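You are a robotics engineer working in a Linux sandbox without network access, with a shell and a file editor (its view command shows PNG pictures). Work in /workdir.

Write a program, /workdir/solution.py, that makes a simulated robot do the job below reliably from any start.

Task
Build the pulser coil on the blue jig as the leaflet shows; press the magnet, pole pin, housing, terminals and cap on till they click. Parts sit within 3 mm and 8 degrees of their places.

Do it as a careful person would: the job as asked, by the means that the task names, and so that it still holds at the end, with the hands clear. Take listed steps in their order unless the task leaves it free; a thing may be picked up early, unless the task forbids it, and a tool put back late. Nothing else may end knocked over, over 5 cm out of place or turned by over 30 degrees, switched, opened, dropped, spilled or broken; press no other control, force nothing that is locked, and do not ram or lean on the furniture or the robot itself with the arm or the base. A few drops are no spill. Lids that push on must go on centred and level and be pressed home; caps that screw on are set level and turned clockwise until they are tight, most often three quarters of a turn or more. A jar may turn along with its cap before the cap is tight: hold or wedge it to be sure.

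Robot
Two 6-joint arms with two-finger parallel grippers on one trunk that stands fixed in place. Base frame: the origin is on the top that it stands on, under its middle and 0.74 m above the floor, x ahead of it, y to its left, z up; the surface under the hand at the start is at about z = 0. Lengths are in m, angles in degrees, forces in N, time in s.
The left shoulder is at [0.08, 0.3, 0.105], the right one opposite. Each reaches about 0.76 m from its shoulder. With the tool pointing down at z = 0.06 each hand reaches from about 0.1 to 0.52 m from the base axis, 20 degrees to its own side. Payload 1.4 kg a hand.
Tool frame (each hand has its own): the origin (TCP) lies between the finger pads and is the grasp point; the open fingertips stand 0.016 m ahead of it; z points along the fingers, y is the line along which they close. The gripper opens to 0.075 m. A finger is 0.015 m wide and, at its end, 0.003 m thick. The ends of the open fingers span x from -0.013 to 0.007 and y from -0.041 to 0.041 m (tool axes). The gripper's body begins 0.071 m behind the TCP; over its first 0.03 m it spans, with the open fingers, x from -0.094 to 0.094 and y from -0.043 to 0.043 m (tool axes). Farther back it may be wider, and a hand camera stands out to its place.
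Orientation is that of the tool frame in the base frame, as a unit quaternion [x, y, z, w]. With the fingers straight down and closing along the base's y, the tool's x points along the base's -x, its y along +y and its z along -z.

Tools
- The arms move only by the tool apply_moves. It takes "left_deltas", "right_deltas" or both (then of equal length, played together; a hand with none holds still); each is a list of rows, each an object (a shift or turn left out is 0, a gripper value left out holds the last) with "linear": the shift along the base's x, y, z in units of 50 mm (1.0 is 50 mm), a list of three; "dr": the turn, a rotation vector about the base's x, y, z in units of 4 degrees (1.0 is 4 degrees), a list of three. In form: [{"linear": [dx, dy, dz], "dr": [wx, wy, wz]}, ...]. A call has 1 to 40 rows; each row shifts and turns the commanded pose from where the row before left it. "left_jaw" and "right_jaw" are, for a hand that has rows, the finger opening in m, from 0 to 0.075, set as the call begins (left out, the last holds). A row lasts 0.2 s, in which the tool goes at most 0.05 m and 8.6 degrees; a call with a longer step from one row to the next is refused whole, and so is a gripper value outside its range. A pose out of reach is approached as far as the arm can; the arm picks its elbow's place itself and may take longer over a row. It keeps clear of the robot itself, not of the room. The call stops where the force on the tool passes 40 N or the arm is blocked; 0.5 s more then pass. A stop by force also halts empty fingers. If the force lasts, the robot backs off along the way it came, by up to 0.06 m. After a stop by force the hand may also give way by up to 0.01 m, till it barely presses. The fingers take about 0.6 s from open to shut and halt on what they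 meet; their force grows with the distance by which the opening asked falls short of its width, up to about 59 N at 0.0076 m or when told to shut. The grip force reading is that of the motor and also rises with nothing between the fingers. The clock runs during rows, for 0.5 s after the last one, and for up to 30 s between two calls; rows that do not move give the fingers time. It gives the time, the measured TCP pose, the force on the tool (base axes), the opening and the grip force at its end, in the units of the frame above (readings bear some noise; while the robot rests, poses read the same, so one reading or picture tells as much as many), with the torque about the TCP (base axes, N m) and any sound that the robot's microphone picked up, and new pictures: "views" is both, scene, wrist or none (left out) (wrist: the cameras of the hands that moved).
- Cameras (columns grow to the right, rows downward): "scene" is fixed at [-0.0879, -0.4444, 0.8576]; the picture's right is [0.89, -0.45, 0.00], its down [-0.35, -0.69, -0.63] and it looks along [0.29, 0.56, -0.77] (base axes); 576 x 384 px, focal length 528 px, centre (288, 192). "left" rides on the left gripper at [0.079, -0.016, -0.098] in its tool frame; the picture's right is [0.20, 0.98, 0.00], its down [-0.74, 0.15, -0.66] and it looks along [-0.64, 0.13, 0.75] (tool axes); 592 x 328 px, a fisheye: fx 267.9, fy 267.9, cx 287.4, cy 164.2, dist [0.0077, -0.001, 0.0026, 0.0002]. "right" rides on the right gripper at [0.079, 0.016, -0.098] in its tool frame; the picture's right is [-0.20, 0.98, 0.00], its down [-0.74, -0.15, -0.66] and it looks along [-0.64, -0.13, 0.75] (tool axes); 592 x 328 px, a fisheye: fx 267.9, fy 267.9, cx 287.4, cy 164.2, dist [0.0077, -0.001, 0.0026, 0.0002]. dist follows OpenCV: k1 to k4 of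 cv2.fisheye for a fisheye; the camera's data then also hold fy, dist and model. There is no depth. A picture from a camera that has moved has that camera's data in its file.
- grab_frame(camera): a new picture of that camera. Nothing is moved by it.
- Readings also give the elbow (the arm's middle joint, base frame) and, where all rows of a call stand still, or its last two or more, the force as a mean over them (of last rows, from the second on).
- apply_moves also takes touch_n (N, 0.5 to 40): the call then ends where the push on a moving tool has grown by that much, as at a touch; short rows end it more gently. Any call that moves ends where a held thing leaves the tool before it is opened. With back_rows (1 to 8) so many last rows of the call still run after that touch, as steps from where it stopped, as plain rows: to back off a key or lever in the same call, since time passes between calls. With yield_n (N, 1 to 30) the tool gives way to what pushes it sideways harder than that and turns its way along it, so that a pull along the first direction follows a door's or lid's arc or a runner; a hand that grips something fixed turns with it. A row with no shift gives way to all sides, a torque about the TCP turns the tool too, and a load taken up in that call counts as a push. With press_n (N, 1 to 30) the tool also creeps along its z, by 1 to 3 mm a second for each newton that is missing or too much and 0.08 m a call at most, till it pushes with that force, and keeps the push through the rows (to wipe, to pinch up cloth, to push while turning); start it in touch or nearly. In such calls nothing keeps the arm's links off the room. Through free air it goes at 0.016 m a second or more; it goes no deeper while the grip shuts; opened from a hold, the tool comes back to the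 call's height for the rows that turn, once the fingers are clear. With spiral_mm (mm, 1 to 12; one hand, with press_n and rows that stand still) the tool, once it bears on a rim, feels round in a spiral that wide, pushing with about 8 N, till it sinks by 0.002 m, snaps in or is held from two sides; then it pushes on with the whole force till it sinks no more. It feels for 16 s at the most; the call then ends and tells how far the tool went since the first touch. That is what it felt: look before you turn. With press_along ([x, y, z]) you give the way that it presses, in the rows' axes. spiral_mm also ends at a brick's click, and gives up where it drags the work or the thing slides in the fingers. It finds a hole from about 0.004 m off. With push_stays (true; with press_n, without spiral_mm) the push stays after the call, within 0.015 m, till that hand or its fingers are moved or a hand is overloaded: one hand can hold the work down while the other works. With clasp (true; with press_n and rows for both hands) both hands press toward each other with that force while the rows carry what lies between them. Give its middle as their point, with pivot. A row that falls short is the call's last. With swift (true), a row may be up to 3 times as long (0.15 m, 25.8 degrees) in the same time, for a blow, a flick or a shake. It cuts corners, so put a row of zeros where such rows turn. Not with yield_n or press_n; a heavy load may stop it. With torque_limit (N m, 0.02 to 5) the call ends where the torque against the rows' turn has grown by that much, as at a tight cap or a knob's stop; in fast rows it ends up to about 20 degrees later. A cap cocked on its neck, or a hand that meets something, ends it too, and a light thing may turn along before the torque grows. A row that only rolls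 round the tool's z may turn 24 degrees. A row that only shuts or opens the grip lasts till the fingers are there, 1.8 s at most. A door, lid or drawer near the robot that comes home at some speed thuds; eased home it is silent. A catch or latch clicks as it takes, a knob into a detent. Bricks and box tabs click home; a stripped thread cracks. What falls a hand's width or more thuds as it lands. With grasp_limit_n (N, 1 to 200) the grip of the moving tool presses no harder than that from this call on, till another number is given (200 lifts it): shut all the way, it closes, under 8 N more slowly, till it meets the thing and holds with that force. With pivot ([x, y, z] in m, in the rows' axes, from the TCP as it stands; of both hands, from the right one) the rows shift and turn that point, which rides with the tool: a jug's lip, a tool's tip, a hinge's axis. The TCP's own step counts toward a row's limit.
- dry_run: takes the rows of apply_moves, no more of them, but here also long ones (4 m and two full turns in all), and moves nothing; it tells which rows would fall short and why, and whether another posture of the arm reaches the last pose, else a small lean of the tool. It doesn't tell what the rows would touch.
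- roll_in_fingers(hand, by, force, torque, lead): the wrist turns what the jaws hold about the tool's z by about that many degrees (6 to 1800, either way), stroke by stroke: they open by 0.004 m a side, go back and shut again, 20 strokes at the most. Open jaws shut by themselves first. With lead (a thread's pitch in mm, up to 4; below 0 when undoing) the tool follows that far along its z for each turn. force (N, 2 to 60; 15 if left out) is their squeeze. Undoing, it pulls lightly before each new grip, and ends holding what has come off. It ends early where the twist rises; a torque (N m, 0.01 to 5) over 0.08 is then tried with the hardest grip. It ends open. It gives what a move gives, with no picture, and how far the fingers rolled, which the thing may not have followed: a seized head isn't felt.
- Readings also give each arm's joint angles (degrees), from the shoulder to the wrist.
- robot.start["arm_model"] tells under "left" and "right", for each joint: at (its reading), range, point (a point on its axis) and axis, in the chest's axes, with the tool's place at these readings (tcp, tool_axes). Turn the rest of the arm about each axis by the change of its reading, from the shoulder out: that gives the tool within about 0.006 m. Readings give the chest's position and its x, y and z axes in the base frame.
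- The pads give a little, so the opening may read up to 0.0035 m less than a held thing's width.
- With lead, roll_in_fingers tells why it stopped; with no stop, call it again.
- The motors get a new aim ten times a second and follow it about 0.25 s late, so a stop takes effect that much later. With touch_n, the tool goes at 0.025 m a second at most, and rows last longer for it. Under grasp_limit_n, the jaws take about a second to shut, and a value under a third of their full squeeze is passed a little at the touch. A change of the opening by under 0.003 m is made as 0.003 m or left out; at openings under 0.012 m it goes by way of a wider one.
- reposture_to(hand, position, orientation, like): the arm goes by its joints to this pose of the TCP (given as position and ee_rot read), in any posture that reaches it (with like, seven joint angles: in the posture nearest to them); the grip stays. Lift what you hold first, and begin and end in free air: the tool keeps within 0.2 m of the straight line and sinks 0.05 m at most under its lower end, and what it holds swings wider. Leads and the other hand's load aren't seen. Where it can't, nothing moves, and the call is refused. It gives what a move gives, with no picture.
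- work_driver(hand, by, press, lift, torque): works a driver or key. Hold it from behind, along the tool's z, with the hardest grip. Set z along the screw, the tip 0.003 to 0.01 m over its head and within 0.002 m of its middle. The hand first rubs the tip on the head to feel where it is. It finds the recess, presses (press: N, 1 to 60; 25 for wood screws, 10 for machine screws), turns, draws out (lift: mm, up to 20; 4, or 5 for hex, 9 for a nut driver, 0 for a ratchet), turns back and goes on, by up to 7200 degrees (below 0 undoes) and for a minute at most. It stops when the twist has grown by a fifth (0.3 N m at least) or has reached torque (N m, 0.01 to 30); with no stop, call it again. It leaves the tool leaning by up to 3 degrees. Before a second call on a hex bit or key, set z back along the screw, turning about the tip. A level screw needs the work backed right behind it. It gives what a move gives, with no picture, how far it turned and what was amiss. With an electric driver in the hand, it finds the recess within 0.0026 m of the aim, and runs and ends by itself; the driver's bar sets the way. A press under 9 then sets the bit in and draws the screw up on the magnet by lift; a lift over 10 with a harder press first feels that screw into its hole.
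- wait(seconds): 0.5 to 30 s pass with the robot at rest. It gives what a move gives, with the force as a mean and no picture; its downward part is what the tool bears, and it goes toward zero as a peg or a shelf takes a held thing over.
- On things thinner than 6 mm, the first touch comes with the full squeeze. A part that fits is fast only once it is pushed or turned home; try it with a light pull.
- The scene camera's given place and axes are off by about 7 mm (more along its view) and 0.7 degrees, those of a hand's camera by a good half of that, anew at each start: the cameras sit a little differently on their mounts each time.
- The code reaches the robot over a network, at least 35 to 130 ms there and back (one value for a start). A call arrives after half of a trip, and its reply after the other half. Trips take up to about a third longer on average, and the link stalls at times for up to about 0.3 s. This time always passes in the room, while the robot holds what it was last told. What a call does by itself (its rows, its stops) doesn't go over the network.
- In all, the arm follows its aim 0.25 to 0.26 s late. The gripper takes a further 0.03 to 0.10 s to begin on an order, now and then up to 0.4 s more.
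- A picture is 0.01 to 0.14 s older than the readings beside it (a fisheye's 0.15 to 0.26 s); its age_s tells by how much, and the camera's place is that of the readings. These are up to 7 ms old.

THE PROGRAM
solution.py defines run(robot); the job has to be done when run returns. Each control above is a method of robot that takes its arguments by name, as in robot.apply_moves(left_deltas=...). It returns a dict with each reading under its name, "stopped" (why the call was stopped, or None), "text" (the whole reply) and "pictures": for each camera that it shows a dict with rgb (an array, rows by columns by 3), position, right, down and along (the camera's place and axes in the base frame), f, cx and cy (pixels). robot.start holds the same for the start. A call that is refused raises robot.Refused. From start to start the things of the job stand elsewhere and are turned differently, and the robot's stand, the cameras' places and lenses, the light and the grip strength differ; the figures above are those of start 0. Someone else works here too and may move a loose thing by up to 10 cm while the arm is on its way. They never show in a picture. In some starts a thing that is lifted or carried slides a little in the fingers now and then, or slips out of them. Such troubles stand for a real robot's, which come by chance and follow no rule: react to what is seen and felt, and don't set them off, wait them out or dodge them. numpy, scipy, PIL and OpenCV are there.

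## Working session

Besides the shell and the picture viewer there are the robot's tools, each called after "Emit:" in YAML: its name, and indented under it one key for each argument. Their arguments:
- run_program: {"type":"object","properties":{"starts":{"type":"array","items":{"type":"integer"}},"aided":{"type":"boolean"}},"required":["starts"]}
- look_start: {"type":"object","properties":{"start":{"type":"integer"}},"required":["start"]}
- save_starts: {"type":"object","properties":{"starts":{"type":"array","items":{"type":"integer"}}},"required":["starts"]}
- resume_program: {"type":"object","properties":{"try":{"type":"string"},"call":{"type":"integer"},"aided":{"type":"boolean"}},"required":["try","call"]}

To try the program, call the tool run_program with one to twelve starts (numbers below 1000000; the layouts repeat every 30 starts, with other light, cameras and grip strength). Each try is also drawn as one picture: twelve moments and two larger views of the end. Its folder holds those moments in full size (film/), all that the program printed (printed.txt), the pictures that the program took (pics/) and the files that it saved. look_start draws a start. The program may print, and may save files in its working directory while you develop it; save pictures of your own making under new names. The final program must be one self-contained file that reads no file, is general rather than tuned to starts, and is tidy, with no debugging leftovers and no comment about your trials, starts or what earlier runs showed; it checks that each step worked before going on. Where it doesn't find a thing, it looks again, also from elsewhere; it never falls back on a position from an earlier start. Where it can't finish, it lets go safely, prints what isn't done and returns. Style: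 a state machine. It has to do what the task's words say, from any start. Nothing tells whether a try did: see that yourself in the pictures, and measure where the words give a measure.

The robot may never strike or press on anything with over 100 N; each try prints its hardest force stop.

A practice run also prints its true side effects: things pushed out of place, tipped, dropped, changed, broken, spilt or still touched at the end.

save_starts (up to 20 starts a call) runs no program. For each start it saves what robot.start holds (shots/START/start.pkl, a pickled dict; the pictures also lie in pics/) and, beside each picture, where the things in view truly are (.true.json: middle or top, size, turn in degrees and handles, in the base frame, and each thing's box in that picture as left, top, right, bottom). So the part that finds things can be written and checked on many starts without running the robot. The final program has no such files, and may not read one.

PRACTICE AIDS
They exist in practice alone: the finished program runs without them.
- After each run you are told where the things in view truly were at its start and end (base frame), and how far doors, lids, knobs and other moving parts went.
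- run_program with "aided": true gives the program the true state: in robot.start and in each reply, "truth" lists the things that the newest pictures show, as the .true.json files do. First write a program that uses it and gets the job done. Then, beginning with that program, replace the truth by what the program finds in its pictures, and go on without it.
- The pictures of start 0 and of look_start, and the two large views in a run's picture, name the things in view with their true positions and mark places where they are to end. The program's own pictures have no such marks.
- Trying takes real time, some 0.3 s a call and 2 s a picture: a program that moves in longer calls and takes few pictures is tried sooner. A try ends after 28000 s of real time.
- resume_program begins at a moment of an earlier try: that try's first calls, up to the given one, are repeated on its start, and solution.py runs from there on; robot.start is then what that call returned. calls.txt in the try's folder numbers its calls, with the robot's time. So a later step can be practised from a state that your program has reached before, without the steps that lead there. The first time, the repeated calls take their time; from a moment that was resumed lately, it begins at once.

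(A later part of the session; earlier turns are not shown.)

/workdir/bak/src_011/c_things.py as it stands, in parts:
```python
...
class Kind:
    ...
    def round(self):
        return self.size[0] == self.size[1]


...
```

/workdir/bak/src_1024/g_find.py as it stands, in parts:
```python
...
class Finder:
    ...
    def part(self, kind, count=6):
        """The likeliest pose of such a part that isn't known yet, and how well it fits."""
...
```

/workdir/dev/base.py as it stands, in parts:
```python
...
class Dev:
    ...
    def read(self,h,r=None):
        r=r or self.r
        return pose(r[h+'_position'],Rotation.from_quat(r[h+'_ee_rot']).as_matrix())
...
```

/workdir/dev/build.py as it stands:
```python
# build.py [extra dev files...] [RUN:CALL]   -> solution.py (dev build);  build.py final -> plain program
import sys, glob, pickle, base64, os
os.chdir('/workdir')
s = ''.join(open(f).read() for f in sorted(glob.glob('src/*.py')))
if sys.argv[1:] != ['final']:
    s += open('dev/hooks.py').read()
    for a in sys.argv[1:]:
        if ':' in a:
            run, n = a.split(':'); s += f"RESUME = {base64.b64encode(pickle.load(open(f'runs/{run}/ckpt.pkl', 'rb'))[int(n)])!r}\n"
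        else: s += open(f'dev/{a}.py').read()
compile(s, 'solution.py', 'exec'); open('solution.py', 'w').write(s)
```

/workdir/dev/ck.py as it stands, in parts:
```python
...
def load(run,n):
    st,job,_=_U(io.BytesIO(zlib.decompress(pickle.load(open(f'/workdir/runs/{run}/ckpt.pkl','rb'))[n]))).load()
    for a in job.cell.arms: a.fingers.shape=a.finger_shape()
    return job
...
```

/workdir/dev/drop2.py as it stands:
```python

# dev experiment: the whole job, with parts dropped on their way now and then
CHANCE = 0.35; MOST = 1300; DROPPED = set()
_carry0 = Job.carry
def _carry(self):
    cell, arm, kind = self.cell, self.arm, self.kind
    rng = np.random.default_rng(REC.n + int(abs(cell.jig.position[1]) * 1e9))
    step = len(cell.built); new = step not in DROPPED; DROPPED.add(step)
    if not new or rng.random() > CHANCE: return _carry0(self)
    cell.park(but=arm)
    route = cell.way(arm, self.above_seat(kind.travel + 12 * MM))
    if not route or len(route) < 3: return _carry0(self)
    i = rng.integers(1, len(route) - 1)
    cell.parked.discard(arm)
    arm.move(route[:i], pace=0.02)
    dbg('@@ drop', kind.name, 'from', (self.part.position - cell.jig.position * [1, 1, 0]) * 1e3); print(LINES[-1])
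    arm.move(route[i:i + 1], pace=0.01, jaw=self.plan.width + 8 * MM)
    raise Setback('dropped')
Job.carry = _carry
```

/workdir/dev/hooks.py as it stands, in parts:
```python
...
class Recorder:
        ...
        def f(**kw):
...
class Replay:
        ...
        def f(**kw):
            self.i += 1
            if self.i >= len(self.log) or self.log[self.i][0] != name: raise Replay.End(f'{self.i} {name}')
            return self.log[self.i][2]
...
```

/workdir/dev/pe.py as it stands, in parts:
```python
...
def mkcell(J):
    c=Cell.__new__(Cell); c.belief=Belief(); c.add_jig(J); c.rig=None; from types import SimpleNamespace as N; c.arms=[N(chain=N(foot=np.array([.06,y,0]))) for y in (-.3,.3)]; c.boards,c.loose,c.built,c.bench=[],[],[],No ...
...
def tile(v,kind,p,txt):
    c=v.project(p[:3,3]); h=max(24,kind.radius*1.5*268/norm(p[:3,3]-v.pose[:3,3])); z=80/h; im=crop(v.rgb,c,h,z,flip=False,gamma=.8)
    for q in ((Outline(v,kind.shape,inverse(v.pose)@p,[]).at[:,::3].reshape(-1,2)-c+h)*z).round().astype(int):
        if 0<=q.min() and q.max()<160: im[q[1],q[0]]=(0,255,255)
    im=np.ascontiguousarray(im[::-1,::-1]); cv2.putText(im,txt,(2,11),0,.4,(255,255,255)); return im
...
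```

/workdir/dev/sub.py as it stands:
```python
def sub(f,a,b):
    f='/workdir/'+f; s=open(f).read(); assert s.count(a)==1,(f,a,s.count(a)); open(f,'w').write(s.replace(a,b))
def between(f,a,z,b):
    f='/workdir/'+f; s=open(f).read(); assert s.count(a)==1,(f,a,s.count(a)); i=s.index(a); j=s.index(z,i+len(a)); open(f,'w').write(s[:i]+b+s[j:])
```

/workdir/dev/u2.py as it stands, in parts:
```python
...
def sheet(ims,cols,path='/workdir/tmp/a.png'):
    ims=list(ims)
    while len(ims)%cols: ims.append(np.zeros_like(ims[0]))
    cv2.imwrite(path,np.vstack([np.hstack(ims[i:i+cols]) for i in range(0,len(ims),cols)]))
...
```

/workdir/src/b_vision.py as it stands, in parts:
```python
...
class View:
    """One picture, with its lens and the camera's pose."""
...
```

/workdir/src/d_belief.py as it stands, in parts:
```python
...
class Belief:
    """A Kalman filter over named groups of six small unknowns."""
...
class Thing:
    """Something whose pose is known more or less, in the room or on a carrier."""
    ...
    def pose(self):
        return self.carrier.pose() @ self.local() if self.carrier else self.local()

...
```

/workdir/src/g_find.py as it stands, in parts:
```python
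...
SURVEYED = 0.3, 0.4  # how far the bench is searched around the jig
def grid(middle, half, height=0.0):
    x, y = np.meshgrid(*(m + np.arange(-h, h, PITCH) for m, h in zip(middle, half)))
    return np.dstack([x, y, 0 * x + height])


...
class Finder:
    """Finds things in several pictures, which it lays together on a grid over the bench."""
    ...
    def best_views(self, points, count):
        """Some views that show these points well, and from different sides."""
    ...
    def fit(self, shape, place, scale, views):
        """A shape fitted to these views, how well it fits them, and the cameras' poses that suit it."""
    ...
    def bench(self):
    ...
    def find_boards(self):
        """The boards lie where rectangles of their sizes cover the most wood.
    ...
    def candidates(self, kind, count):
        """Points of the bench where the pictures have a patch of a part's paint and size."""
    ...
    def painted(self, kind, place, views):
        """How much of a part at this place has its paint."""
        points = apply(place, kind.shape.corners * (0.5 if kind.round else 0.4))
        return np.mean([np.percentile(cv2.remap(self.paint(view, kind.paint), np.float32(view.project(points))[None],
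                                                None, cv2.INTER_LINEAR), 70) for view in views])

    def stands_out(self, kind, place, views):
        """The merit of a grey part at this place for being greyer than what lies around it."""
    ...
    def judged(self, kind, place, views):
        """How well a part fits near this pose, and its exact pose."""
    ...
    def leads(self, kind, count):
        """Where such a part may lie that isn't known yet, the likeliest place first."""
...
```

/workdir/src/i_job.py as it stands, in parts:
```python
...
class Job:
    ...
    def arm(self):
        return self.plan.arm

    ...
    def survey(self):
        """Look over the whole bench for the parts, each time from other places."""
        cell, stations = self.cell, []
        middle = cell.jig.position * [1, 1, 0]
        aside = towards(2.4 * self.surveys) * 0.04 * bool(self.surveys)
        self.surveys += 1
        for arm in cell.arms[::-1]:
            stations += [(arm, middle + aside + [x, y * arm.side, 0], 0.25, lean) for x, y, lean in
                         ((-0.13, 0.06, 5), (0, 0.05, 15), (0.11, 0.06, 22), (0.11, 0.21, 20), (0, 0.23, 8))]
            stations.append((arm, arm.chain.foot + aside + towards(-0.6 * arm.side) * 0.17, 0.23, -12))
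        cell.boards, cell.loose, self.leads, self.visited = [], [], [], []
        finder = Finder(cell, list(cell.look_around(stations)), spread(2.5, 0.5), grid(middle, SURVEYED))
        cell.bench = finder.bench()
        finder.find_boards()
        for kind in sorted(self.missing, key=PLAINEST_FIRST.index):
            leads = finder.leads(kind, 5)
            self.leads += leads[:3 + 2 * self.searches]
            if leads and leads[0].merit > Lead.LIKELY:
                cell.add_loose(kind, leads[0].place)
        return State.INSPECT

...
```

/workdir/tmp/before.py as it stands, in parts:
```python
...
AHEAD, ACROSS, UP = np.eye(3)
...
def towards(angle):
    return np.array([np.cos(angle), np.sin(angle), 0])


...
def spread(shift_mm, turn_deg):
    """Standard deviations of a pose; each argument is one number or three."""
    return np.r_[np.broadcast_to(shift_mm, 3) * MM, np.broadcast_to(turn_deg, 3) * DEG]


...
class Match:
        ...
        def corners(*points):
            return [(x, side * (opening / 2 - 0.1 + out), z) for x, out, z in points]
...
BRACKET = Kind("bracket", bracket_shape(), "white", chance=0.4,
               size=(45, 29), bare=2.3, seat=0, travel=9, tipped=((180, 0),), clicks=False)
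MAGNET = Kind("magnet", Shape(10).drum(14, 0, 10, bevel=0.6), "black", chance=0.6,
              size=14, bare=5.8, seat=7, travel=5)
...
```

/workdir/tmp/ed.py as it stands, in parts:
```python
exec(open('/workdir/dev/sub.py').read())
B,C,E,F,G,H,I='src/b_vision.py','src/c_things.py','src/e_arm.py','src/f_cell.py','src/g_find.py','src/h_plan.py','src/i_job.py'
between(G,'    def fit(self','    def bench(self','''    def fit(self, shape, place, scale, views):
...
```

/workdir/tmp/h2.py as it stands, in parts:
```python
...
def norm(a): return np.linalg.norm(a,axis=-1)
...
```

Emit:
run_program:
  starts: [352]
  aided: true

```text
start 352: the program ran to its end; ended at 15 s after 179 calls; force stops 0; side effects: none; picture: runs/038_start352/film.png
truly, at the start (base frame, m): coil bracket middle [0.403, -0.084, 0.006], turned 95.0 degrees; wound bobbin middle [0.151, 0.193, 0.007], turned -13.0 degrees; round magnet middle [0.439, 0.048, 0.005], turned 6.0 degrees; pole pin middle [0.387, 0.115, 0.022], turned -32.0 degrees; coil housing middle [0.404, 0.007, 0.015], turned -178.0 degrees; green terminal middle [0.183, 0.038, 0.013], turned -131.0 degrees; green terminal middle [0.275, 0.043, 0.013], turned -25.0 degrees; red pole cap middle [0.15, -0.137, 0.006], turned -49.0 degrees; yellow plug middle [0.351, 0.282, 0.007], turned -90.0 degrees; yellow plug middle [0.351, 0.338, 0.007], turned -90.0 degrees; white plug middle [0.351, 0.402, 0.007], turned -90.0 degrees; short parts board middle [0.29, -0.21, 0.009], turned -90.0 degrees; yellow lead middle [0.235, 0.31, 0.003]; white plug middle [0.351, 0.458, 0.007], turned -90.0 degrees; long parts board middle [0.294, 0.14, 0.005], turned -92.0 degrees; white lead middle [0.235, 0.43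, 0.003]
truly, at the end (base frame, m): coil bracket middle [0.403, -0.084, 0.006], turned 95.0 degrees; wound bobbin middle [0.151, 0.193, 0.007], turned -13.0 degrees; round magnet middle [0.439, 0.048, 0.005], turned 6.0 degrees; pole pin middle [0.387, 0.115, 0.022], turned -32.0 degrees; coil housing middle [0.404, 0.007, 0.015], turned -178.0 degrees; green terminal middle [0.183, 0.038, 0.013], turned -131.0 degrees; green terminal middle [0.275, 0.043, 0.013], turned -25.0 degrees; red pole cap middle [0.15, -0.137, 0.006], turned -49.0 degrees; yellow plug middle [0.351, 0.338, 0.007], turned -90.0 degrees; yellow lead middle [0.235, 0.31, 0.003]; white plug middle [0.351, 0.402, 0.007], turned -90.0 degrees; yellow plug middle [0.351, 0.282, 0.007], turned -90.0 degrees; white lead middle [0.235, 0.43, 0.003]; white plug middle [0.351, 0.458, 0.007], turned -90.0 degrees; short parts board middle [0.29, -0.21, 0.009], turned -90.0 degrees; green plug middle [0.351, 0.52, 0.006], turned -90.0 degrees
left [ 75. 203.] -90:[] -60:[] -30:[] 0:[] 30:[] 60:[] 90:[]
left [ 79. 221.] -90:[] -60:[] -30:[] 0:[] 30:[] 60:[] 90:[]
left [105. 195.] -90:[] -60:[] -30:[] 0:[] 30:[-36, -20, 0] 60:[] 90:[]
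left [ 60. 170.] -90:[] -60:[] -30:[] 0:[-20] 30:[0] 60:[] 90:[]
left [125. 240.] -90:[] -60:[] -30:[] 0:[] 30:[-36, -20] 60:[] 90:[]
right [ 75. 203.] -90:[] -60:[] -30:[] 0:[] 30:[] 60:[] 90:[]
right [ 79. 221.] -90:[] -60:[] -30:[] 0:[] 30:[] 60:[] 90:[]
right [105. 195.] -90:[] -60:[] -30:[] 0:[] 30:[] 60:[] 90:[]
```

```bash
cd /workdir; dev/c 037_start352 535 540 | cut -c1-220; cat > tmp/v1.py <<'EOF'
exec(open('/workdir/dev/pe.py').read())
V,J=load('037_start352'); G=[]
for i,v in enumerate(V):
    if v.state=='SURVEY':
        if V[i-1].state!='SURVEY' or v.hand=='left' and V[i-1].hand=='right': G.append([])
        G[-1].append(v)
o=[]
for S in G[:4]:
    c=mkcell(J); f=Finder(c,S,spread(2.5,.5),grid(J[:3,3]*[1,1,0],SURVEYED)); c.bench=f.bench()
    W=sum(w for _,w in f.seen); im=sum(cv2.remap(np.float32(v.rgb),p,None,1)*w[...,None] for v,(p,w) in zip(S,f.seen))/(W[...,None]+.2)
    im[~c.bench.top,2]+=70
    o.append(np.uint8(np.clip(im*1.3,0,255))[...,::-1].transpose(1,0,2)[::-1,::-1])
sheet(o,4)
EOF
python3 tmp/v1.py
```

```text
535 l dry_r rows 15 lin [-58.7  23.3   2.3] rot [-0.   5.3 54.9]  | left hand would fall short: row 9, 10, 11, 13 (row 9: the arm would meet the robot's body; short by 0.005 m and 4.0 degrees; another posture of the arm 
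536 l dry_r rows 26 lin [-58.7  23.3   2.3] rot [-2.4  4.7 54.9]  | left hand would fall short: row 12, 13, 14, 15, 16, 17, 18, 19, 20, 21, 22, 24 (row 12: the arm would meet the robot's body; short by 0.001 m and 4.0 de
537 l dry_r rows 18 lin [-58.7  23.3   2.3] rot [ 0.1  5.3 54.9]  | every row is in reach
538 l apply rows 15 lin [-58.8  30.3   2.3] rot [ 0.1  5.3 54.9] 0.075 | [  2.1 100.2 102.5] [-1.5, -4.0, 7.4] [107 -39   0 139  45  93  10] 0.075 
539 l dry_r rows 29 lin [292.9 224.6  49. ] rot [ 15.3  19.2 111.3]  | every row is in reach
540 l apply rows 26 lin [292.9 231.9  49. ] rot [ 15.4  19.2 111.3]  | [299.8 344.5 139.6] [-1.1, 0.1, -0.4] [-11   0   0 101  75  90   3] 0.075 
```

View /workdir/tmp/a.png

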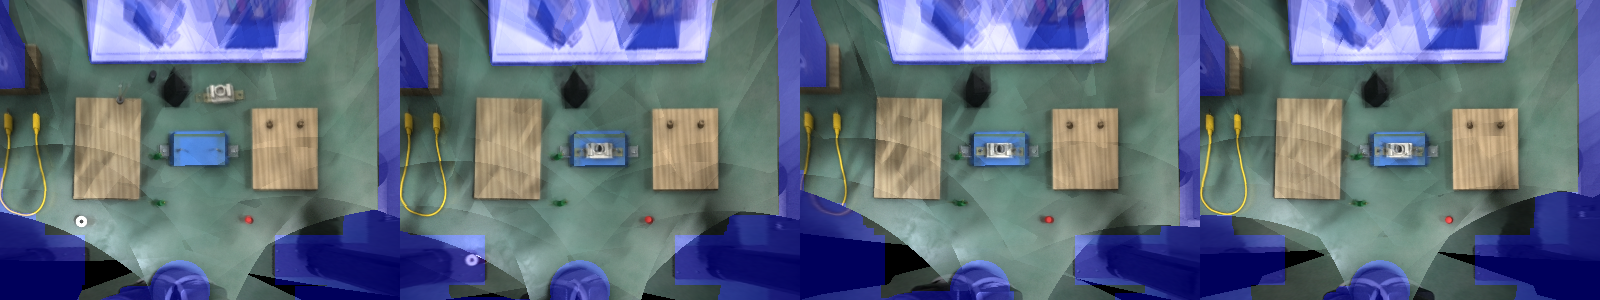

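```bash
cd /workdir && python3 - <<'EOF'
exec(open('dev/sub.py').read())
sub('src/i_job.py','''0.17, 0.23, -12))
''','''0.17, 0.23, -12))
            if self.searches:
                stations.append((arm, arm.chain.foot + aside + towards(-1.1 * arm.side) * 0.18, 0.23, -5, 60))
''')
EOF
grep "lead magnet" runs/037_start348/dbg.txt | cut -c1-110 | head; cat > tmp/v2.py <<'EOF'
exec(open('/workdir/dev/pe.py').read())
np.set_printoptions(precision=2)
V,J=load('037_start348'); G=[]
for i,v in enumerate(V):
    if v.state=='SURVEY':
        if V[i-1].state!='SURVEY' or v.hand=='left' and V[i-1].hand=='right': G.append([])
        G[-1].append(v)
o=[]; P=J[:3,3]*[1,1,0]+[.026,-.010,.021]
for S in G[1:4]+[[v for v in V if v.n in(180,183)]]:
  for masked in (1,0):
    if len(S)>3:
        c=mkcell(J); f=Finder(c,S,spread(2.5,.5),grid(J[:3,3]*[1,1,0],SURVEYED)); c.bench=f.bench(); f.find_boards()
    else: f=Finder(c,S,spread(1.5,.3),grid(P,(.07,.07)))
    c.built=[Thing(Belief(),J@pose(UP*.006),spread(0,0),BRACKET.shape,kind=BRACKET)]*masked
    print(masked,[(norm((p-P)[:2])*1e3).round() for p in f.candidates(MAGNET,5)],[(round(l.merit,2),round(norm(l.place[:3,3]-P)*1e3)) for l in f.leads(MAGNET,5)][:2])
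    vs=f.best_views(P+MAGNET.shape.corners[::7],3); l=f.judged(MAGNET,pose(P),vs); part,m,cams=f.fit(MAGNET.shape,pose(P),spread((2.5,2.5,4),(.7,.7,6)),vs); ws=list(map(View.moved_to,vs,cams))
    print('   true',round(l.merit,2),'fit',round(m,2),'painted',f.painted(MAGNET,part.pose(),ws),'stands',f.stands_out(MAGNET,part.pose(),ws))
  o+=[tile(v,MAGNET,part.pose(),'') for v in ws]
sheet(o,10)
EOF
python3 tmp/v2.py
```

```text
[66]     lead magnet 0.20 [ 72. -41.   5.] t0
[150]     lead magnet 0.24 [ 75. -41.   5.] t0
[247]     lead magnet 0.16 [ 25. -10.  21.] t0
[265]     lead magnet 0.12 [ 27. -10.  21.] t0
[314]     lead magnet 0.15 [ 25. -11.  21.] t0
[363]     lead magnet 0.17 [ 25. -11.  21.] t0
[412]     lead magnet 0.12 [ 25. -11.  21.] t0
[461]     lead magnet 0.14 [ 25. -11.  21.] t0
[510]     lead magnet 0.15 [ 25. -10.  21.] t0
[528]     lead magnet 0.15 [ 26. -12.  21.] t0
1 [np.float64(0.0), np.float64(170.0), np.float64(423.0), np.float64(362.0), np.float64(23.0)] [(np.float64(0.17), 1)]
   true 0.16 fit 0.77 painted 0.85523695 stands -0.016988851440058156
0 [np.float64(0.0), np.float64(170.0), np.float64(423.0), np.float64(23.0), np.float64(362.0)] [(np.float64(0.16), 1)]
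   true 0.16 fit 0.78 painted 0.85492593 stands -0.01757222236231925
1 [np.float64(0.0), np.float64(168.0), np.float64(244.0), np.float64(258.0), np.float64(249.0)] [(np.float64(0.15), 2)]
   true 0.15 fit 0.76 painted 0.92953986 stands -0.01278136717366317
0 [np.float64(2.0), np.float64(168.0), np.float64(244.0), np.float64(258.0), np.float64(249.0)] [(np.float64(0.15), 2)]
   true 0.15 fit 0.76 painted 0.92953986 stands -0.012814371399395685
1 [np.float64(0.0), np.float64(262.0), np.float64(231.0), np.float64(238.0), np.float64(367.0)] [(np.float64(0.18), 1)]
   true 0.18 fit 0.78 painted 0.9090731 stands -0.0072811715842582385
0 [np.float64(0.0), np.float64(262.0), np.float64(231.0), np.float64(238.0), np.float64(224.0)] [(np.float64(0.17), 1)]
   true 0.17 fit 0.77 painted 0.90745217 stands -0.007409897653879188
1 [np.float64(0.0), np.float64(13.0), np.float64(17.0), np.float64(73.0), np.float64(9.0)] [(np.float64(0.16), 1)]
   true 0.16 fit 0.71 painted 0.9943689 stands 0.047125240281637525
0 [np.float64(0.0), np.float64(13.0), np.float64(17.0), np.float64(73.0), np.float64(9.0)] [(np.float64(0.12), 1)]
   true 0.13 fit 0.71 painted 0.9943689 stands 0.01557352926131008
```

```bash
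cd /workdir && python3 - <<'EOF'
exec(open('dev/sub.py').read())
sub('dev/drop2.py','CHANCE = 0.35;','CHANCE = [.15, .15, .4, .4, .4, .3, .3, .9];')
sub('dev/drop2.py','rng.random() > CHANCE:','rng.random() > CHANCE[step]:')
sub('dev/drop2.py','rng.integers(1, len(route) - 1)','rng.integers(1, min(7, len(route) - 1))')
EOF
python3 dev/build.py drop2
```

```text
(no output)
```

Emit:
run_program:
  starts: [363,366,369,371,372,376,379,381,383,386]
  aided: true

```text
start 363: the program ran to its end; ended at 958 s after 621 calls; force stops 0; side effects: none; picture: runs/039_start363/film.png
truly, at the start (base frame, m): coil bracket middle [0.449, -0.041, 0.006], turned 49.0 degrees; wound bobbin middle [0.227, 0.083, 0.007], turned -135.0 degrees; round magnet middle [0.407, 0.037, 0.005], turned -105.0 degrees; pole pin middle [0.425, 0.141, 0.022], turned -135.0 degrees; coil housing middle [0.289, -0.226, 0.024], turned 79.0 degrees; green terminal middle [0.323, 0.151, 0.022], turned 40.0 degrees; green terminal middle [0.479, -0.107, 0.013], turned -71.0 degrees; red pole cap middle [0.197, -0.002, 0.006], turned 22.0 degrees; yellow plug middle [0.401, 0.332, 0.007], turned -90.0 degrees; yellow plug middle [0.401, 0.388, 0.007], turned -90.0 degrees; long parts board middle [0.358, 0.205, 0.005], turned -91.0 degrees; short parts board middle [0.364, -0.199, 0.009], turned -95.0 degrees; yellow lead middle [0.285, 0.36, 0.003]; white plug middle [0.401, 0.452, 0.007], turned -90.0 degrees; white plug middle [0.401, 0.508, 0.007], turned -90.0 degrees; white lead middle [0.285, 0.48, 0.003]
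truly, at the end (base frame, m): coil bracket middle [0.34, 0.01, 0.022], turned 90.0 degrees; pole pin middle [0.34, 0.01, 0.046], turned -149.0 degrees; coil housing middle [0.34, 0.01, 0.038], turned 90.0 degrees; green terminal middle [0.34, 0.026, 0.059], turned -17.0 degrees; green terminal middle [0.34, -0.005, 0.059], turned -55.0 degrees; red pole cap middle [0.34, 0.01, 0.06], turned 37.0 degrees; yellow lead middle [0.285, 0.36, 0.003]; yellow plug middle [0.401, 0.332, 0.007], turned -90.0 degrees; white lead middle [0.285, 0.48, 0.003]; long parts board middle [0.358, 0.205, 0.005], turned -91.0 degrees; short parts board middle [0.364, -0.199, 0.009], turned -95.0 degrees
[249] @@ drop bobbin from [-155.8  131.6   46.6]
bobbin: dropped
[330] @@ drop housing from [  -9.9 -156.4   89.7]
housing: dropped
[565] @@ drop cap from [-145.5  -15.    88.3]
cap: dropped
The coil is built.

start 366: the program ran to its end; ended at 973 s after 631 calls; force stops 0; side effects: none; picture: runs/039_start366/film.png
truly, at the start (base frame, m): coil bracket middle [0.273, 0.149, 0.015], turned -170.0 degrees; wound bobbin middle [0.433, -0.016, 0.007], turned -69.0 degrees; round magnet middle [0.39, 0.108, 0.014], turned -31.0 degrees; pole pin middle [0.492, 0.15, 0.013], turned -168.0 degrees; coil housing middle [0.275, -0.239, 0.024], turned -115.0 degrees; green terminal middle [0.477, 0.002, 0.013], turned 44.0 degrees; green terminal middle [0.383, -0.028, 0.013], turned 144.0 degrees; red pole cap middle [0.243, 0.007, 0.006], turned 165.0 degrees; yellow plug middle [0.401, 0.332, 0.007], turned -90.0 degrees; yellow plug middle [0.401, 0.388, 0.007], turned -90.0 degrees; yellow lead middle [0.285, 0.36, 0.003]; long parts board middle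 [0.323, 0.177, 0.005], turned -100.0 degrees; white plug middle [0.401, 0.452, 0.007], turned -90.0 degrees; short parts board middle [0.271, -0.187, 0.009], turned -75.0 degrees; white plug middle [0.401, 0.508, 0.007], turned -90.0 degrees; white lead middle [0.285, 0.48, 0.003]
truly, at the end (base frame, m): coil bracket middle [0.341, 0.01, 0.022], turned 90.0 degrees; pole pin middle [0.341, 0.01, 0.046], turned 65.0 degrees; coil housing middle [0.341, 0.01, 0.038], turned -90.0 degrees; green terminal middle [0.34, 0.026, 0.059], turned 1.0 degrees; green terminal middle [0.341, -0.005, 0.059], turned 55.0 degrees; red pole cap middle [0.341, 0.01, 0.06], turned 177.0 degrees; yellow lead middle [0.285, 0.36, 0.003]; yellow plug middle [0.401, 0.332, 0.007], turned -90.0 degrees; white lead middle [0.285, 0.48, 0.003]; short parts board middle [0.271, -0.187, 0.009], turned -75.0 degrees; long parts board middle [0.323, 0.177, 0.005], turned -100.0 degrees; wiring chart middle [0.64, 0.6, 0.18], turned -90.0 degrees
magnet: it isn't in sight
magnet: it isn't in sight
[251] @@ drop pole pin from [149.9 144.   47.7]
pole pin: dropped
[577] @@ drop cap from [-77.7  -4.1 106.4]
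cap: dropped
The coil is built.

start 369: the program ran to its end; ended at 1290 s after 845 calls; force stops 0; side effects: none; picture: runs/039_start369/film.png
truly, at the start (base frame, m): coil bracket middle [0.448, 0.008, 0.006], turned 125.0 degrees; wound bobbin middle [0.317, 0.279, 0.007], turned 19.0 degrees; round magnet middle [0.29, 0.141, 0.014], turned -168.0 degrees; pole pin middle [0.388, 0.2, 0.022], turned -124.0 degrees; coil housing middle [0.241, -0.02, 0.015], turned 73.0 degrees; green terminal middle [0.313, -0.221, 0.022], turned 3.0 degrees; green terminal middle [0.238, -0.12, 0.013], turned -14.0 degrees; red pole cap middle [0.177, -0.103, 0.006], turned -48.0 degrees; yellow plug middle [0.401, 0.332, 0.007], turned -90.0 degrees; yellow plug middle [0.401, 0.388, 0.007], turned -90.0 degrees; short parts board middle [0.387, -0.174, 0.009], turned -84.0 degrees; yellow lead middle [0.285, 0.36, 0.003]; long parts board middle [0.317, 0.168, 0.005], turned -92.0 degrees; white plug middle [0.401, 0.452, 0.007], turned -90.0 degrees; white plug middle [0.401, 0.508, 0.007], turned -90.0 degrees; white lead middle [0.285, 0.48, 0.003]
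truly, at the end (base frame, m): coil bracket middle [0.34, 0.01, 0.022], turned 90.0 degrees; coil housing middle [0.34, 0.01, 0.038], turned 90.0 degrees; green terminal middle [0.34, 0.026, 0.059], turned 94.0 degrees; green terminal middle [0.34, -0.005, 0.059], turned 31.0 degrees; red pole cap middle [0.34, 0.01, 0.06], turned -26.0 degrees; yellow lead middle [0.285, 0.36, 0.003]; yellow plug middle [0.401, 0.332, 0.007], turned -90.0 degrees; yellow plug middle [0.401, 0.388, 0.007], turned -90.0 degrees; white lead middle [0.285, 0.48, 0.003]; long parts board middle [0.317, 0.168, 0.005], turned -92.0 degrees; white plug middle [0.401, 0.508, 0.007], turned -90.0 degrees; short parts board middle [0.387, -0.174, 0.009], turned -84.0 degrees; wiring chart middle [0.64, 0.6, 0.18], turned -90.0 degrees
[228] @@ drop bobbin from [-31.1 271.7  64.6]
bobbin: dropped
[313] @@ drop housing from [-104.   -28.6   84.8]
housing: dropped
housing: it isn't in sight
[694] @@ drop terminal from [-106.3 -135.4   90.2]
terminal: dropped
[789] @@ drop cap from [-201.7 -140.8   99.7]
cap: dropped
The coil is built.

start 371: the program ran to its end; ended at 1828 s after 1078 calls; force stops 0; side effects: none; picture: runs/039_start371/film.png
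truly, at the start (base frame, m): coil bracket middle [0.449, -0.03, 0.006], turned 47.0 degrees; wound bobbin middle [0.454, 0.078, 0.007], turned 79.0 degrees; round magnet middle [0.277, 0.14, 0.014], turned -87.0 degrees; pole pin middle [0.417, 0.051, 0.013], turned -6.0 degrees; coil housing middle [0.264, -0.225, 0.015], turned -22.0 degrees; green terminal middle [0.302, 0.041, 0.013], turned 57.0 degrees; green terminal middle [0.496, 0.124, 0.013], turned 98.0 degrees; red pole cap middle [0.495, 0.074, 0.006], turned -105.0 degrees; yellow plug middle [0.401, 0.332, 0.007], turned -90.0 degrees; yellow plug middle [0.401, 0.388, 0.007], turned -90.0 degrees; yellow lead middle [0.285, 0.36, 0.003]; white plug middle [0.401, 0.452, 0.007], turned -90.0 degrees; long parts board middle [0.296, 0.171, 0.005], turned -90.0 degrees; white plug middle [0.401, 0.508, 0.007], turned -90.0 degrees; white lead middle [0.285, 0.48, 0.003]; short parts board middle [0.218, -0.126, 0.009], turned -106.0 degrees
truly, at the end (base frame, m): coil bracket middle [0.34, 0.01, 0.022], turned 90.0 degrees; wound bobbin middle [0.34, 0.01, 0.043], turned 25.0 degrees; round magnet middle [0.34, 0.01, 0.028], turned -60.0 degrees; pole pin middle [0.34, 0.01, 0.046], turned 2.0 degrees; coil housing middle [0.264, -0.225, 0.015], turned -22.0 degrees; green terminal middle [0.299, 0.037, 0.006], turned -24.0 degrees; green terminal middle [0.496, 0.124, 0.013], turned 98.0 degrees; red pole cap middle [0.495, 0.074, 0.006], turned -105.0 degrees; short parts board middle [0.218, -0.126, 0.009], turned -106.0 degrees; yellow lead middle [0.285, 0.36, 0.003]; yellow plug middle [0.401, 0.332, 0.007], turned -90.0 degrees; yellow plug middle [0.401, 0.388, 0.007], turned -90.0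 degrees; long parts board middle [0.296, 0.171, 0.005], turned -90.0 degrees; coil leaflet middle [0.627, -0.023, 0.133], turned -90.0 degrees; wiring chart middle [0.64, 0.6, 0.18], turned -90.0 degrees
bracket: it isn't in sight
[193] @@ drop magnet from [-15.8  48.2  58.9]
magnet: dropped
magnet: the fingers don't get down beside it
magnet: the fingers don't get down beside it
magnet: the fingers don't get down beside it
magnet: the fingers don't get down beside it
magnet: the fingers don't get down beside it
[481] @@ drop pole pin from [52.5 21.3 72.5]
pole pin: dropped
pole pin: it doesn't click
pole pin: it doesn't click
pole pin: it doesn't click
[1007] @@ drop bobbin from [88.6 45.5 88.3]
bobbin: dropped
l)(**arguments)
  File "solution.py", line 2191, in f
    if self.n > globals().get("MOST", 920) + 180 or time.time() - self.t0 > 3300: raise RuntimeError('dev cap')
                                                                                  ^^^^^^^^^^^^^^^^^^^^^^^^^^^^^
RuntimeError: dev cap

start 372: the program ran to its end; ended at 1157 s after 811 calls; force stops 0; side effects: none; picture: runs/039_start372/film.png
truly, at the start (base frame, m): coil bracket middle [0.276, 0.194, 0.015], turned 42.0 degrees; wound bobbin middle [0.152, -0.039, 0.007], turned 171.0 degrees; round magnet middle [0.384, -0.058, 0.005], turned 42.0 degrees; pole pin middle [0.436, 0.045, 0.013], turned -107.0 degrees; coil housing middle [0.408, -0.137, 0.015], turned 83.0 degrees; green terminal middle [0.347, -0.032, 0.013], turned 33.0 degrees; green terminal middle [0.301, 0.077, 0.017], turned 87.0 degrees; red pole cap middle [0.323, -0.262, 0.006], turned -132.0 degrees; yellow plug middle [0.351, 0.332, 0.007], turned -90.0 degrees; yellow plug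 middle [0.351, 0.388, 0.007], turned -90.0 degrees; long parts board middle [0.291, 0.205, 0.005], turned -97.0 degrees; white plug middle [0.351, 0.452, 0.007], turned -90.0 degrees; yellow lead middle [0.235, 0.36, 0.003]; short parts board middle [0.29, -0.16, 0.009], turned -90.0 degrees; white plug middle [0.351, 0.508, 0.007], turned -90.0 degrees; white lead middle [0.235, 0.48, 0.003]
truly, at the end (base frame, m): coil bracket middle [0.29, 0.01, 0.022], turned 90.0 degrees; pole pin middle [0.29, 0.01, 0.046], turned -147.0 degrees; coil housing middle [0.29, 0.01, 0.038], turned -90.0 degrees; green terminal middle [0.29, -0.006, 0.059], turned 93.0 degrees; green terminal middle [0.29, 0.025, 0.059], turned 73.0 degrees; red pole cap middle [0.29, 0.01, 0.06], turned -98.0 degrees; yellow lead middle [0.235, 0.36, 0.003]; yellow plug middle [0.351, 0.332, 0.007], turned -90.0 degrees; yellow plug middle [0.351, 0.388, 0.007], turned -90.0 degrees; white plug middle [0.351, 0.452, 0.007], turned -90.0 degrees; white lead middle [0.235, 0.48, 0.003]; long parts board middle [0.291, 0.205, 0.005], turned -97.0 degrees; short parts board middle [0.29, -0.16, 0.009], turned -90.0 degrees; green plug middle [0.351, 0.57, 0.006], turned -90.0 degrees; wiring chart middle [0.59, 0.6, 0.18], turned -90.0 degrees; coil leaflet middle [0.564, 0.069, 0.133], turned -92.0 degrees
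[93] @@ drop bracket from [-16.6 188.1  59.5]
bracket: dropped
[226] @@ drop pole pin from [128.2  29.5  70.5]
pole pin: dropped
[383] @@ drop bobbin from [-138.9  -45.4   90.5]
bobbin: dropped
[469] @@ drop housing from [140.2 -99.2  62.6]
housing: dropped
[760] @@ drop cap from [  24.6 -276.3   34.8]
cap: dropped
The coil is built.

start 376: the program ran to its end; ended at 1643 s after 898 calls; force stops 0; side effects: none; picture: runs/039_start376/film.png
truly, at the start (base frame, m): coil bracket middle [0.18, 0.177, 0.015], turned 158.0 degrees; wound bobbin middle [0.188, -0.003, 0.007], turned -19.0 degrees; round magnet middle [0.342, -0.06, 0.005], turned -123.0 degrees; pole pin middle [0.421, 0.002, 0.013], turned 41.0 degrees; coil housing middle [0.289, -0.28, 0.015], turned 44.0 degrees; green terminal middle [0.357, 0.023, 0.013], turned 12.0 degrees; red pole cap middle [0.35, 0.056, 0.006], turned 150.0 degrees; yellow plug middle [0.351, 0.332, 0.007], turned -90.0 degrees; yellow plug middle [0.351, 0.388, 0.007], turned -90.0 degrees; white plug middle [0.351, 0.452, 0.007], turned -90.0 degrees; yellow lead middle [0.235, 0.36, 0.003]; long parts board middle [0.275, 0.166, 0.005], turned -76.0 degrees; short parts board middle [0.29, -0.16, 0.009], turned -90.0 degrees; white plug middle [0.351, 0.508, 0.007], turned -90.0 degrees; white lead middle [0.235, 0.48, 0.003]; green plug middle [0.351, 0.57, 0.006], turned -90.0 degrees
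truly, at the end (base frame, m): coil bracket middle [0.29, 0.01, 0.022], turned 90.0 degrees; wound bobbin middle [0.29, 0.01, 0.043], turned 9.0 degrees; round magnet middle [0.29, 0.01, 0.028], turned -107.0 degrees; pole pin middle [0.29, 0.01, 0.046], turned 106.0 degrees; coil housing middle [0.171, 0.042, 0.015], turned -126.0 degrees; green terminal middle [0.236, 0.046, 0.013], turned 3.0 degrees; green terminal middle [0.357, 0.023, 0.013], turned 12.0 degrees; red pole cap middle [0.35, 0.056, 0.006], turned 150.0 degrees; yellow lead middle [0.235, 0.36, 0.003]; yellow plug middle [0.351, 0.332, 0.007], turned -90.0 degrees; white lead middle [0.235, 0.48, 0.003]; white plug middle [0.351, 0.508, 0.007], turned -90.0 degrees; short parts board middle [0.29, -0.16, 0.009], turned -90.0 degrees; long parts board middle [0.275, 0.166, 0.005], turned -76.0 degrees; green plug middle [0.351, 0.57, 0.006], turned -90.0 degrees; wiring chart middle [0.59, 0.6, 0.18], turned -90.0 degrees
[188] @@ drop pole pin from [84.5 -3.1 60. ]
pole pin: dropped
[463] @@ drop housing from [  10.9 -259.5  105.1]
housing: dropped
housing: the right arm was stopped
Not done: housing, terminal, terminal, cap

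start 379: the program ran to its end; ended at 989 s after 713 calls; force stops 0; side effects: none; picture: runs/039_start379/film.png
truly, at the start (base frame, m): coil bracket middle [0.275, 0.156, 0.015], turned -82.0 degrees; wound bobbin middle [0.151, -0.083, 0.007], turned -66.0 degrees; round magnet middle [0.427, -0.014, 0.005], turned -26.0 degrees; pole pin middle [0.271, -0.045, 0.013], turned -53.0 degrees; coil housing middle [0.416, -0.075, 0.015], turned -121.0 degrees; green terminal middle [0.348, 0.007, 0.013], turned 40.0 degrees; green terminal middle [0.27, -0.112, 0.013], turned 7.0 degrees; red pole cap middle [0.34, -0.027, 0.013], turned 13.0 degrees; yellow plug middle [0.401, 0.288, 0.007], turned -90.0 degrees; white plug middle [0.401, 0.352, 0.007], turned -90.0 degrees; yellow plug middle [0.401, 0.232, 0.007], turned -90.0 degrees; short parts board middle [0.34, -0.26, 0.009], turned -90.0 degrees; white plug middle [0.401, 0.408, 0.007], turned -90.0 degrees; yellow lead middle [0.285, 0.26, 0.003]; white lead middle [0.285, 0.38, 0.003]; green plug middle [0.401, 0.47, 0.006], turned -90.0 degrees
truly, at the end (base frame, m): coil bracket middle [0.34, -0.09, 0.022], turned -90.0 degrees; pole pin middle [0.34, -0.09, 0.046], turned -80.0 degrees; coil housing middle [0.34, -0.09, 0.038], turned -91.0 degrees; green terminal middle [0.34, -0.105, 0.059], turned 85.0 degrees; green terminal middle [0.34, -0.074, 0.059], turned 23.0 degrees; red pole cap middle [0.34, -0.09, 0.06], turned 150.0 degrees; white lead middle [0.285, 0.38, 0.003]; yellow lead middle [0.285, 0.26, 0.003]; white plug middle [0.401, 0.352, 0.007], turned -90.0 degrees; short parts board middle [0.34, -0.26, 0.009], turned -90.0 degrees; yellow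 plug middle [0.401, 0.288, 0.007], turned -90.0 degrees; white plug middle [0.401, 0.408, 0.007], turned -90.0 degrees; yellow plug middle [0.401, 0.232, 0.007], turned -90.0 degrees; green plug middle [0.401, 0.47, 0.006], turned -90.0 degrees; long parts board middle [0.364, 0.12, 0.005], turned -97.0 degrees; wiring chart middle [0.64, 0.5, 0.18], turned -90.0 degrees
[241] @@ drop bobbin from [-190.9    2.1   47.7]
bobbin: dropped
cap: the left arm was stopped
[654] @@ drop cap from [-68.9 108.2  83.1]
cap: dropped
The coil is built.

start 381: the program ran to its end; ended at 746 s after 498 calls; force stops 0; side effects: none; picture: runs/039_start381/film.png
truly, at the start (base frame, m): coil bracket middle [0.173, 0.108, 0.006], turned -147.0 degrees; wound bobbin middle [0.252, 0.006, 0.007], turned 72.0 degrees; round magnet middle [0.15, -0.035, 0.005], turned 27.0 degrees; pole pin middle [0.268, -0.051, 0.013], turned 176.0 degrees; coil housing middle [0.416, -0.033, 0.015], turned 3.0 degrees; green terminal middle [0.365, -0.265, 0.013], turned -106.0 degrees; green terminal middle [0.287, -0.006, 0.013], turned 175.0 degrees; red pole cap middle [0.468, -0.061, 0.006], turned -124.0 degrees; yellow plug middle [0.401, 0.332, 0.007], turned -90.0 degrees; yellow plug middle [0.401, 0.388, 0.007], turned -90.0 degrees; long parts board middle [0.35, 0.18, 0.005], turned -90.0 degrees; yellow lead middle [0.285, 0.36, 0.003]; white plug middle [0.401, 0.452, 0.007], turned -90.0 degrees; short parts board middle [0.34, -0.16, 0.009], turned -90.0 degrees; white plug middle [0.401, 0.508, 0.007], turned -90.0 degrees; white lead middle [0.285, 0.48, 0.003]
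truly, at the end (base frame, m): coil bracket middle [0.34, 0.01, 0.022], turned -90.0 degrees; pole pin middle [0.34, 0.01, 0.046], turned -167.0 degrees; coil housing middle [0.34, 0.01, 0.038], turned 90.0 degrees; green terminal middle [0.34, 0.026, 0.059], turned -28.0 degrees; green terminal middle [0.34, -0.005, 0.059], turned 177.0 degrees; red pole cap middle [0.34, 0.01, 0.06], turned -26.0 degrees; yellow lead middle [0.285, 0.36, 0.003]; yellow plug middle [0.401, 0.388, 0.007], turned -90.0 degrees; white lead middle [0.285, 0.48, 0.003]; white plug middle [0.401, 0.452, 0.007], turned -90.0 degrees; long parts board middle [0.35, 0.18, 0.005], turned -90.0 degrees; short parts board middle [0.34, -0.16, 0.009], turned -90.0 degrees
[446] @@ drop cap from [132.6 -65.9  61.1]
cap: dropped
The coil is built.

start 383: the program ran to its end; ended at 759 s after 544 calls; force stops 0; side effects: none; picture: runs/039_start383/film.png
truly, at the start (base frame, m): coil bracket middle [0.446, -0.073, 0.006], turned -30.0 degrees; wound bobbin middle [0.421, -0.155, 0.007], turned 1.0 degrees; round magnet middle [0.189, -0.045, 0.005], turned -144.0 degrees; pole pin middle [0.208, -0.113, 0.013], turned 142.0 degrees; coil housing middle [0.46, -0.224, 0.015], turned -159.0 degrees; green terminal middle [0.193, -0.197, 0.013], turned -96.0 degrees; green terminal middle [0.261, -0.017, 0.013], turned 10.0 degrees; red pole cap middle [0.486, 0.099, 0.006], turned -101.0 degrees; yellow plug middle [0.401, 0.288, 0.007], turned -90.0 degrees; white plug middle [0.401, 0.352, 0.007], turned -90.0 degrees; yellow plug middle [0.401, 0.232, 0.007], turned -90.0 degrees; short parts board middle [0.34, -0.26, 0.009], turned -90.0 degrees; white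 plug middle [0.401, 0.408, 0.007], turned -90.0 degrees; yellow lead middle [0.285, 0.26, 0.003]; white lead middle [0.285, 0.38, 0.003]; green plug middle [0.401, 0.47, 0.006], turned -90.0 degrees
truly, at the end (base frame, m): coil bracket middle [0.34, -0.09, 0.022], turned -90.0 degrees; coil housing middle [0.34, -0.09, 0.038], turned -90.0 degrees; green terminal middle [0.34, -0.105, 0.059], turned -131.0 degrees; green terminal middle [0.341, -0.074, 0.059], turned 8.0 degrees; red pole cap middle [0.34, -0.09, 0.06], turned 148.0 degrees; short parts board middle [0.34, -0.26, 0.009], turned -90.0 degrees; long parts board middle [0.35, 0.08, 0.005], turned -90.0 degrees; coil leaflet middle [0.618, -0.105, 0.133], turned -92.0 degrees
[332] @@ drop terminal from [-113.6  -73.    91.8]
terminal: dropped
[480] @@ drop cap from [149.1 185.7  41.5]
cap: dropped
The coil is built.

start 386: the program ran to its end; ended at 938 s after 617 calls; force stops 0; side effects: none; picture: runs/039_start386/film.png
truly, at the start (base frame, m): coil bracket middle [0.185, 0.006, 0.006], turned 48.0 degrees; wound bobbin middle [0.318, 0.258, 0.016], turned -6.0 degrees; round magnet middle [0.416, 0.015, 0.005], turned 4.0 degrees; pole pin middle [0.272, 0.109, 0.013], turned 172.0 degrees; coil housing middle [0.463, -0.078, 0.015], turned -92.0 degrees; green terminal middle [0.49, -0.024, 0.013], turned -77.0 degrees; green terminal middle [0.242, 0.069, 0.013], turned -124.0 degrees; red pole cap middle [0.174, -0.104, 0.006], turned 25.0 degrees; yellow plug middle [0.401, 0.332, 0.007], turned -90.0 degrees; yellow plug middle [0.401, 0.388, 0.007], turned -90.0 degrees; long parts board middle [0.399, 0.197, 0.005], turned -90.0 degrees; yellow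 lead middle [0.285, 0.36, 0.003]; white plug middle [0.401, 0.452, 0.007], turned -90.0 degrees; short parts board middle [0.34, -0.16, 0.009], turned -90.0 degrees; white plug middle [0.401, 0.508, 0.007], turned -90.0 degrees; white lead middle [0.285, 0.48, 0.003]
truly, at the end (base frame, m): coil bracket middle [0.34, 0.01, 0.022], turned 90.0 degrees; coil housing middle [0.34, 0.01, 0.038], turned -89.0 degrees; green terminal middle [0.34, -0.006, 0.059], turned -46.0 degrees; green terminal middle [0.34, 0.025, 0.059], turned -152.0 degrees; red pole cap middle [0.34, 0.01, 0.06], turned 46.0 degrees; yellow lead middle [0.285, 0.36, 0.003]; yellow plug middle [0.401, 0.332, 0.007], turned -90.0 degrees; yellow plug middle [0.401, 0.388, 0.007], turned -90.0 degrees; long parts board middle [0.399, 0.197, 0.005], turned -90.0 degrees; short parts board middle [0.34, -0.16, 0.009], turned -90.0 degrees; coil leaflet middle [0.622, 0.028, 0.133], turned -92.0 degrees
[88] @@ drop bracket from [-156.8   -8.5   59.3]
bracket: dropped
[215] @@ drop pole pin from [-39.1  61.8  62.1]
pole pin: dropped
[565] @@ drop cap from [-165.2 -114.    65.6]
cap: dropped
The coil is built.
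```

```bash
cd /workdir; dev/where 039_start376 housing; dev/q 039_start376 463 900 "jig|dry_run" | grep -E "plan|lead housing|!!!" | cut -c1-150; dev/where 039_start369 housing;  dev/q 039_start369 313 640 "jig|dry_run" | grep -E "plan|lead housing|!!!" | cut -c1-150
```

```text
5 CALI [-1, -290, 15] t 0 y 44; 470 INSP [2, -290, 15] t 90 y 10; 505 INSP [-79, -66, 15] t 90 y 40; 538 INSP [49, -77, 15] t 180 y -59; 578 INSP [-81, -62, 23] t 90 y 119; 617 INSP [-121, 37, 23] t 90 y 93; 655 INSP [-75, -61, 15] t 180 y -147; 688 INSP [-120, 32, 23] t 90 y 94; 723 INSP [-80, -69, 23] t 90 y 99; 761 INSP [-119, 27, 23] t 90 y 113; 799 INSP [-77, -63, 15] t 180 y -147; 831 INSP [-123, 31, 15] t 90 y -175; 864 INSP [-81, -63, 15] t 90 y -140; 
[464] !!! setback dropped
[473] lead housing 0.34 [-1 -293 15] t90 h99
[479] lead housing 0.22 [-1 -294 15] t89 h99
[481] plan right at [288.9 -286.4 15] t89 lean 0 heading 9 40 cost 5.74 risk 0.00 spot [208 -56.2 22.5] 0
[511] lead housing 0.24 [-82 -67 15] t90 h130
[513] plan right at [208.3 -59.6 14.8] t90 lean 36 heading -230 55 cost 12.66 risk 0.00 spot [392 -40.2 34.4] -36
[531] !!! setback the right arm was stopped
[544] lead housing 0.19 [50 -79 15] t90 h31
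[553] lead housing 0.02 [50 -77 15] t180 h30
[555] plan right at [339.7 -70.1 15.2] t180 lean -36 heading -240 39 cost 15.11 risk 0.02 spot [208 -56.2 35.7] 36
[584] lead housing 0.22 [-83 -62 22] t90 h-62
[588] plan left at [207.1 -54.9 22.5] t90 lean 0 heading -62 39 cost 8.58 risk 0.00 spot [168 39.8 30.2] 0
[623] lead housing 0.17 [-122 38 22] t90 h93
[627] plan left at [168.3 45.2 22.5] t90 lean -36 heading -87 39 cost 13.20 risk 0.00 spot [208 -56.2 36.9] 36
[661] lead housing 0.06 [-77 -61 15] t180 h-57
[665] plan left at [213.1 -53.4 15.2] t180 lean 36 heading -147 39 cost 16.06 risk 0.00 spot [168 39.8 35.2] -36
[694] lead housing 0.18 [-121 33 22] t90 h93
[696] plan right at [168.5 40.2 22.5] t90 lean 0 heading -267 39 cost 6.77 risk 0.00 spot [208 -56.2 30.2] 0
[729] lead housing 0.12 [-82 -70 22] t90 h99
[733] plan left at [208.2 -62.4 22.5] t90 lean 0 heading -81 39 cost 9.93 risk 0.00 spot [168 39.8 30.2] 0
[767] lead housing 0.17 [-121 28 22] t90 h112
[771] plan left at [169.4 35 22.5] t90 lean -36 heading -68 39 cost 15.24 risk 0.00 spot [208 -56.2 36.9] 36
[805] lead housing 0.06 [-79 -63 15] t180 h-58
[807] plan right at [211.4 -55.5 15.2] t180 lean 36 heading -238 55 cost 17.97 risk 0.01 spot [168 39.8 27.6] -36
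[837] lead housing 0.13 [-124 32 15] t89 h94
[839] plan right at [166 39.6 15] t89 lean 0 heading 4 40 cost 9.22 risk 0.00 spot [208 -56.2 22.4] 0
[870] lead housing 0.21 [-83 -63 15] t90 h130
[872] plan right at [207.1 -56 14.9] t90 lean 0 heading 40 40 cost 9.63 risk 0.01 spot [168 39.8 22.5] 0
5 CALI [-99, -30, 15] t 0 y 73; 322 INSP [-197, -97, 15] t 180 y 158; 415 INSP [-123, -34, 23] t 90 y 81; 450 INSP [-88, 24, 23] t 90 y 125; 491 INSP [-139, -29, 23] t 90 y 84; 527 INSP [-77, -65, 23] t 90 y 51; 564 INSP [-116, 13, 15] t 0 y 42; 591 CARR [0, -6, 77] t 0 y 90; 595 CARR [-1, 0, 68] t 1 y 90; 604 INSE [0, 0, 43] t 0 y 91; 613 CHEC [0, 0, 38] t 0 y 90; 
[314] !!! setback dropped
[325] !!! setback it isn't in sight
[371] lead housing 0.16 [-201 -98 15] t90 h68
[385] lead housing 0.08 [-199 -98 15] t180 h68
[392] plan right at [143.4 -87.2 15.2] t180 lean 36 heading -22 39 cost 12.50 risk 0.11 spot [218.5 -21.6 35.2] -36
[423] lead housing 0.31 [-125 -34 22] t90 h81
[425] plan left at [217.5 -23.8 22.5] t90 lean 0 heading -99 39 cost 3.00 risk 0.00 spot [250.5 42.4 30.2] 0
[456] lead housing 0.23 [-91 24 22] t90 h124
[466] plan right at [251.7 34.7 22.5] t90 lean 0 heading -236 39 cost 3.54 risk 0.00 spot [202.5 -13.6 30.2] 0
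[497] lead housing 0.21 [-140 -29 22] t90 h-96
[499] plan right at [202.3 -18.6 22.5] t90 lean 0 heading 84 39 cost 4.24 risk 0.00 spot [258.5 -61.6 30.2] 0
[533] lead housing 0.06 [-79 -66 22] t90 h50
[537] plan left at [263.4 -55.7 22.5] t90 lean -30 heading -130 39 cost 17.50 risk 4.24 spot [226.5 26.4 39.1] 36
[570] lead housing 0.29 [-118 14 15] t0
[572] plan left at [225 24.1 15.2] t0 lean 0 heading -48 55 cost 3.11 risk 0.00 seat heading 0
[623] plan right at [312.8 -221.8 21.5] t0 lean 0 heading 15 21 cost 2.53 risk 0.00 seat heading -255
```

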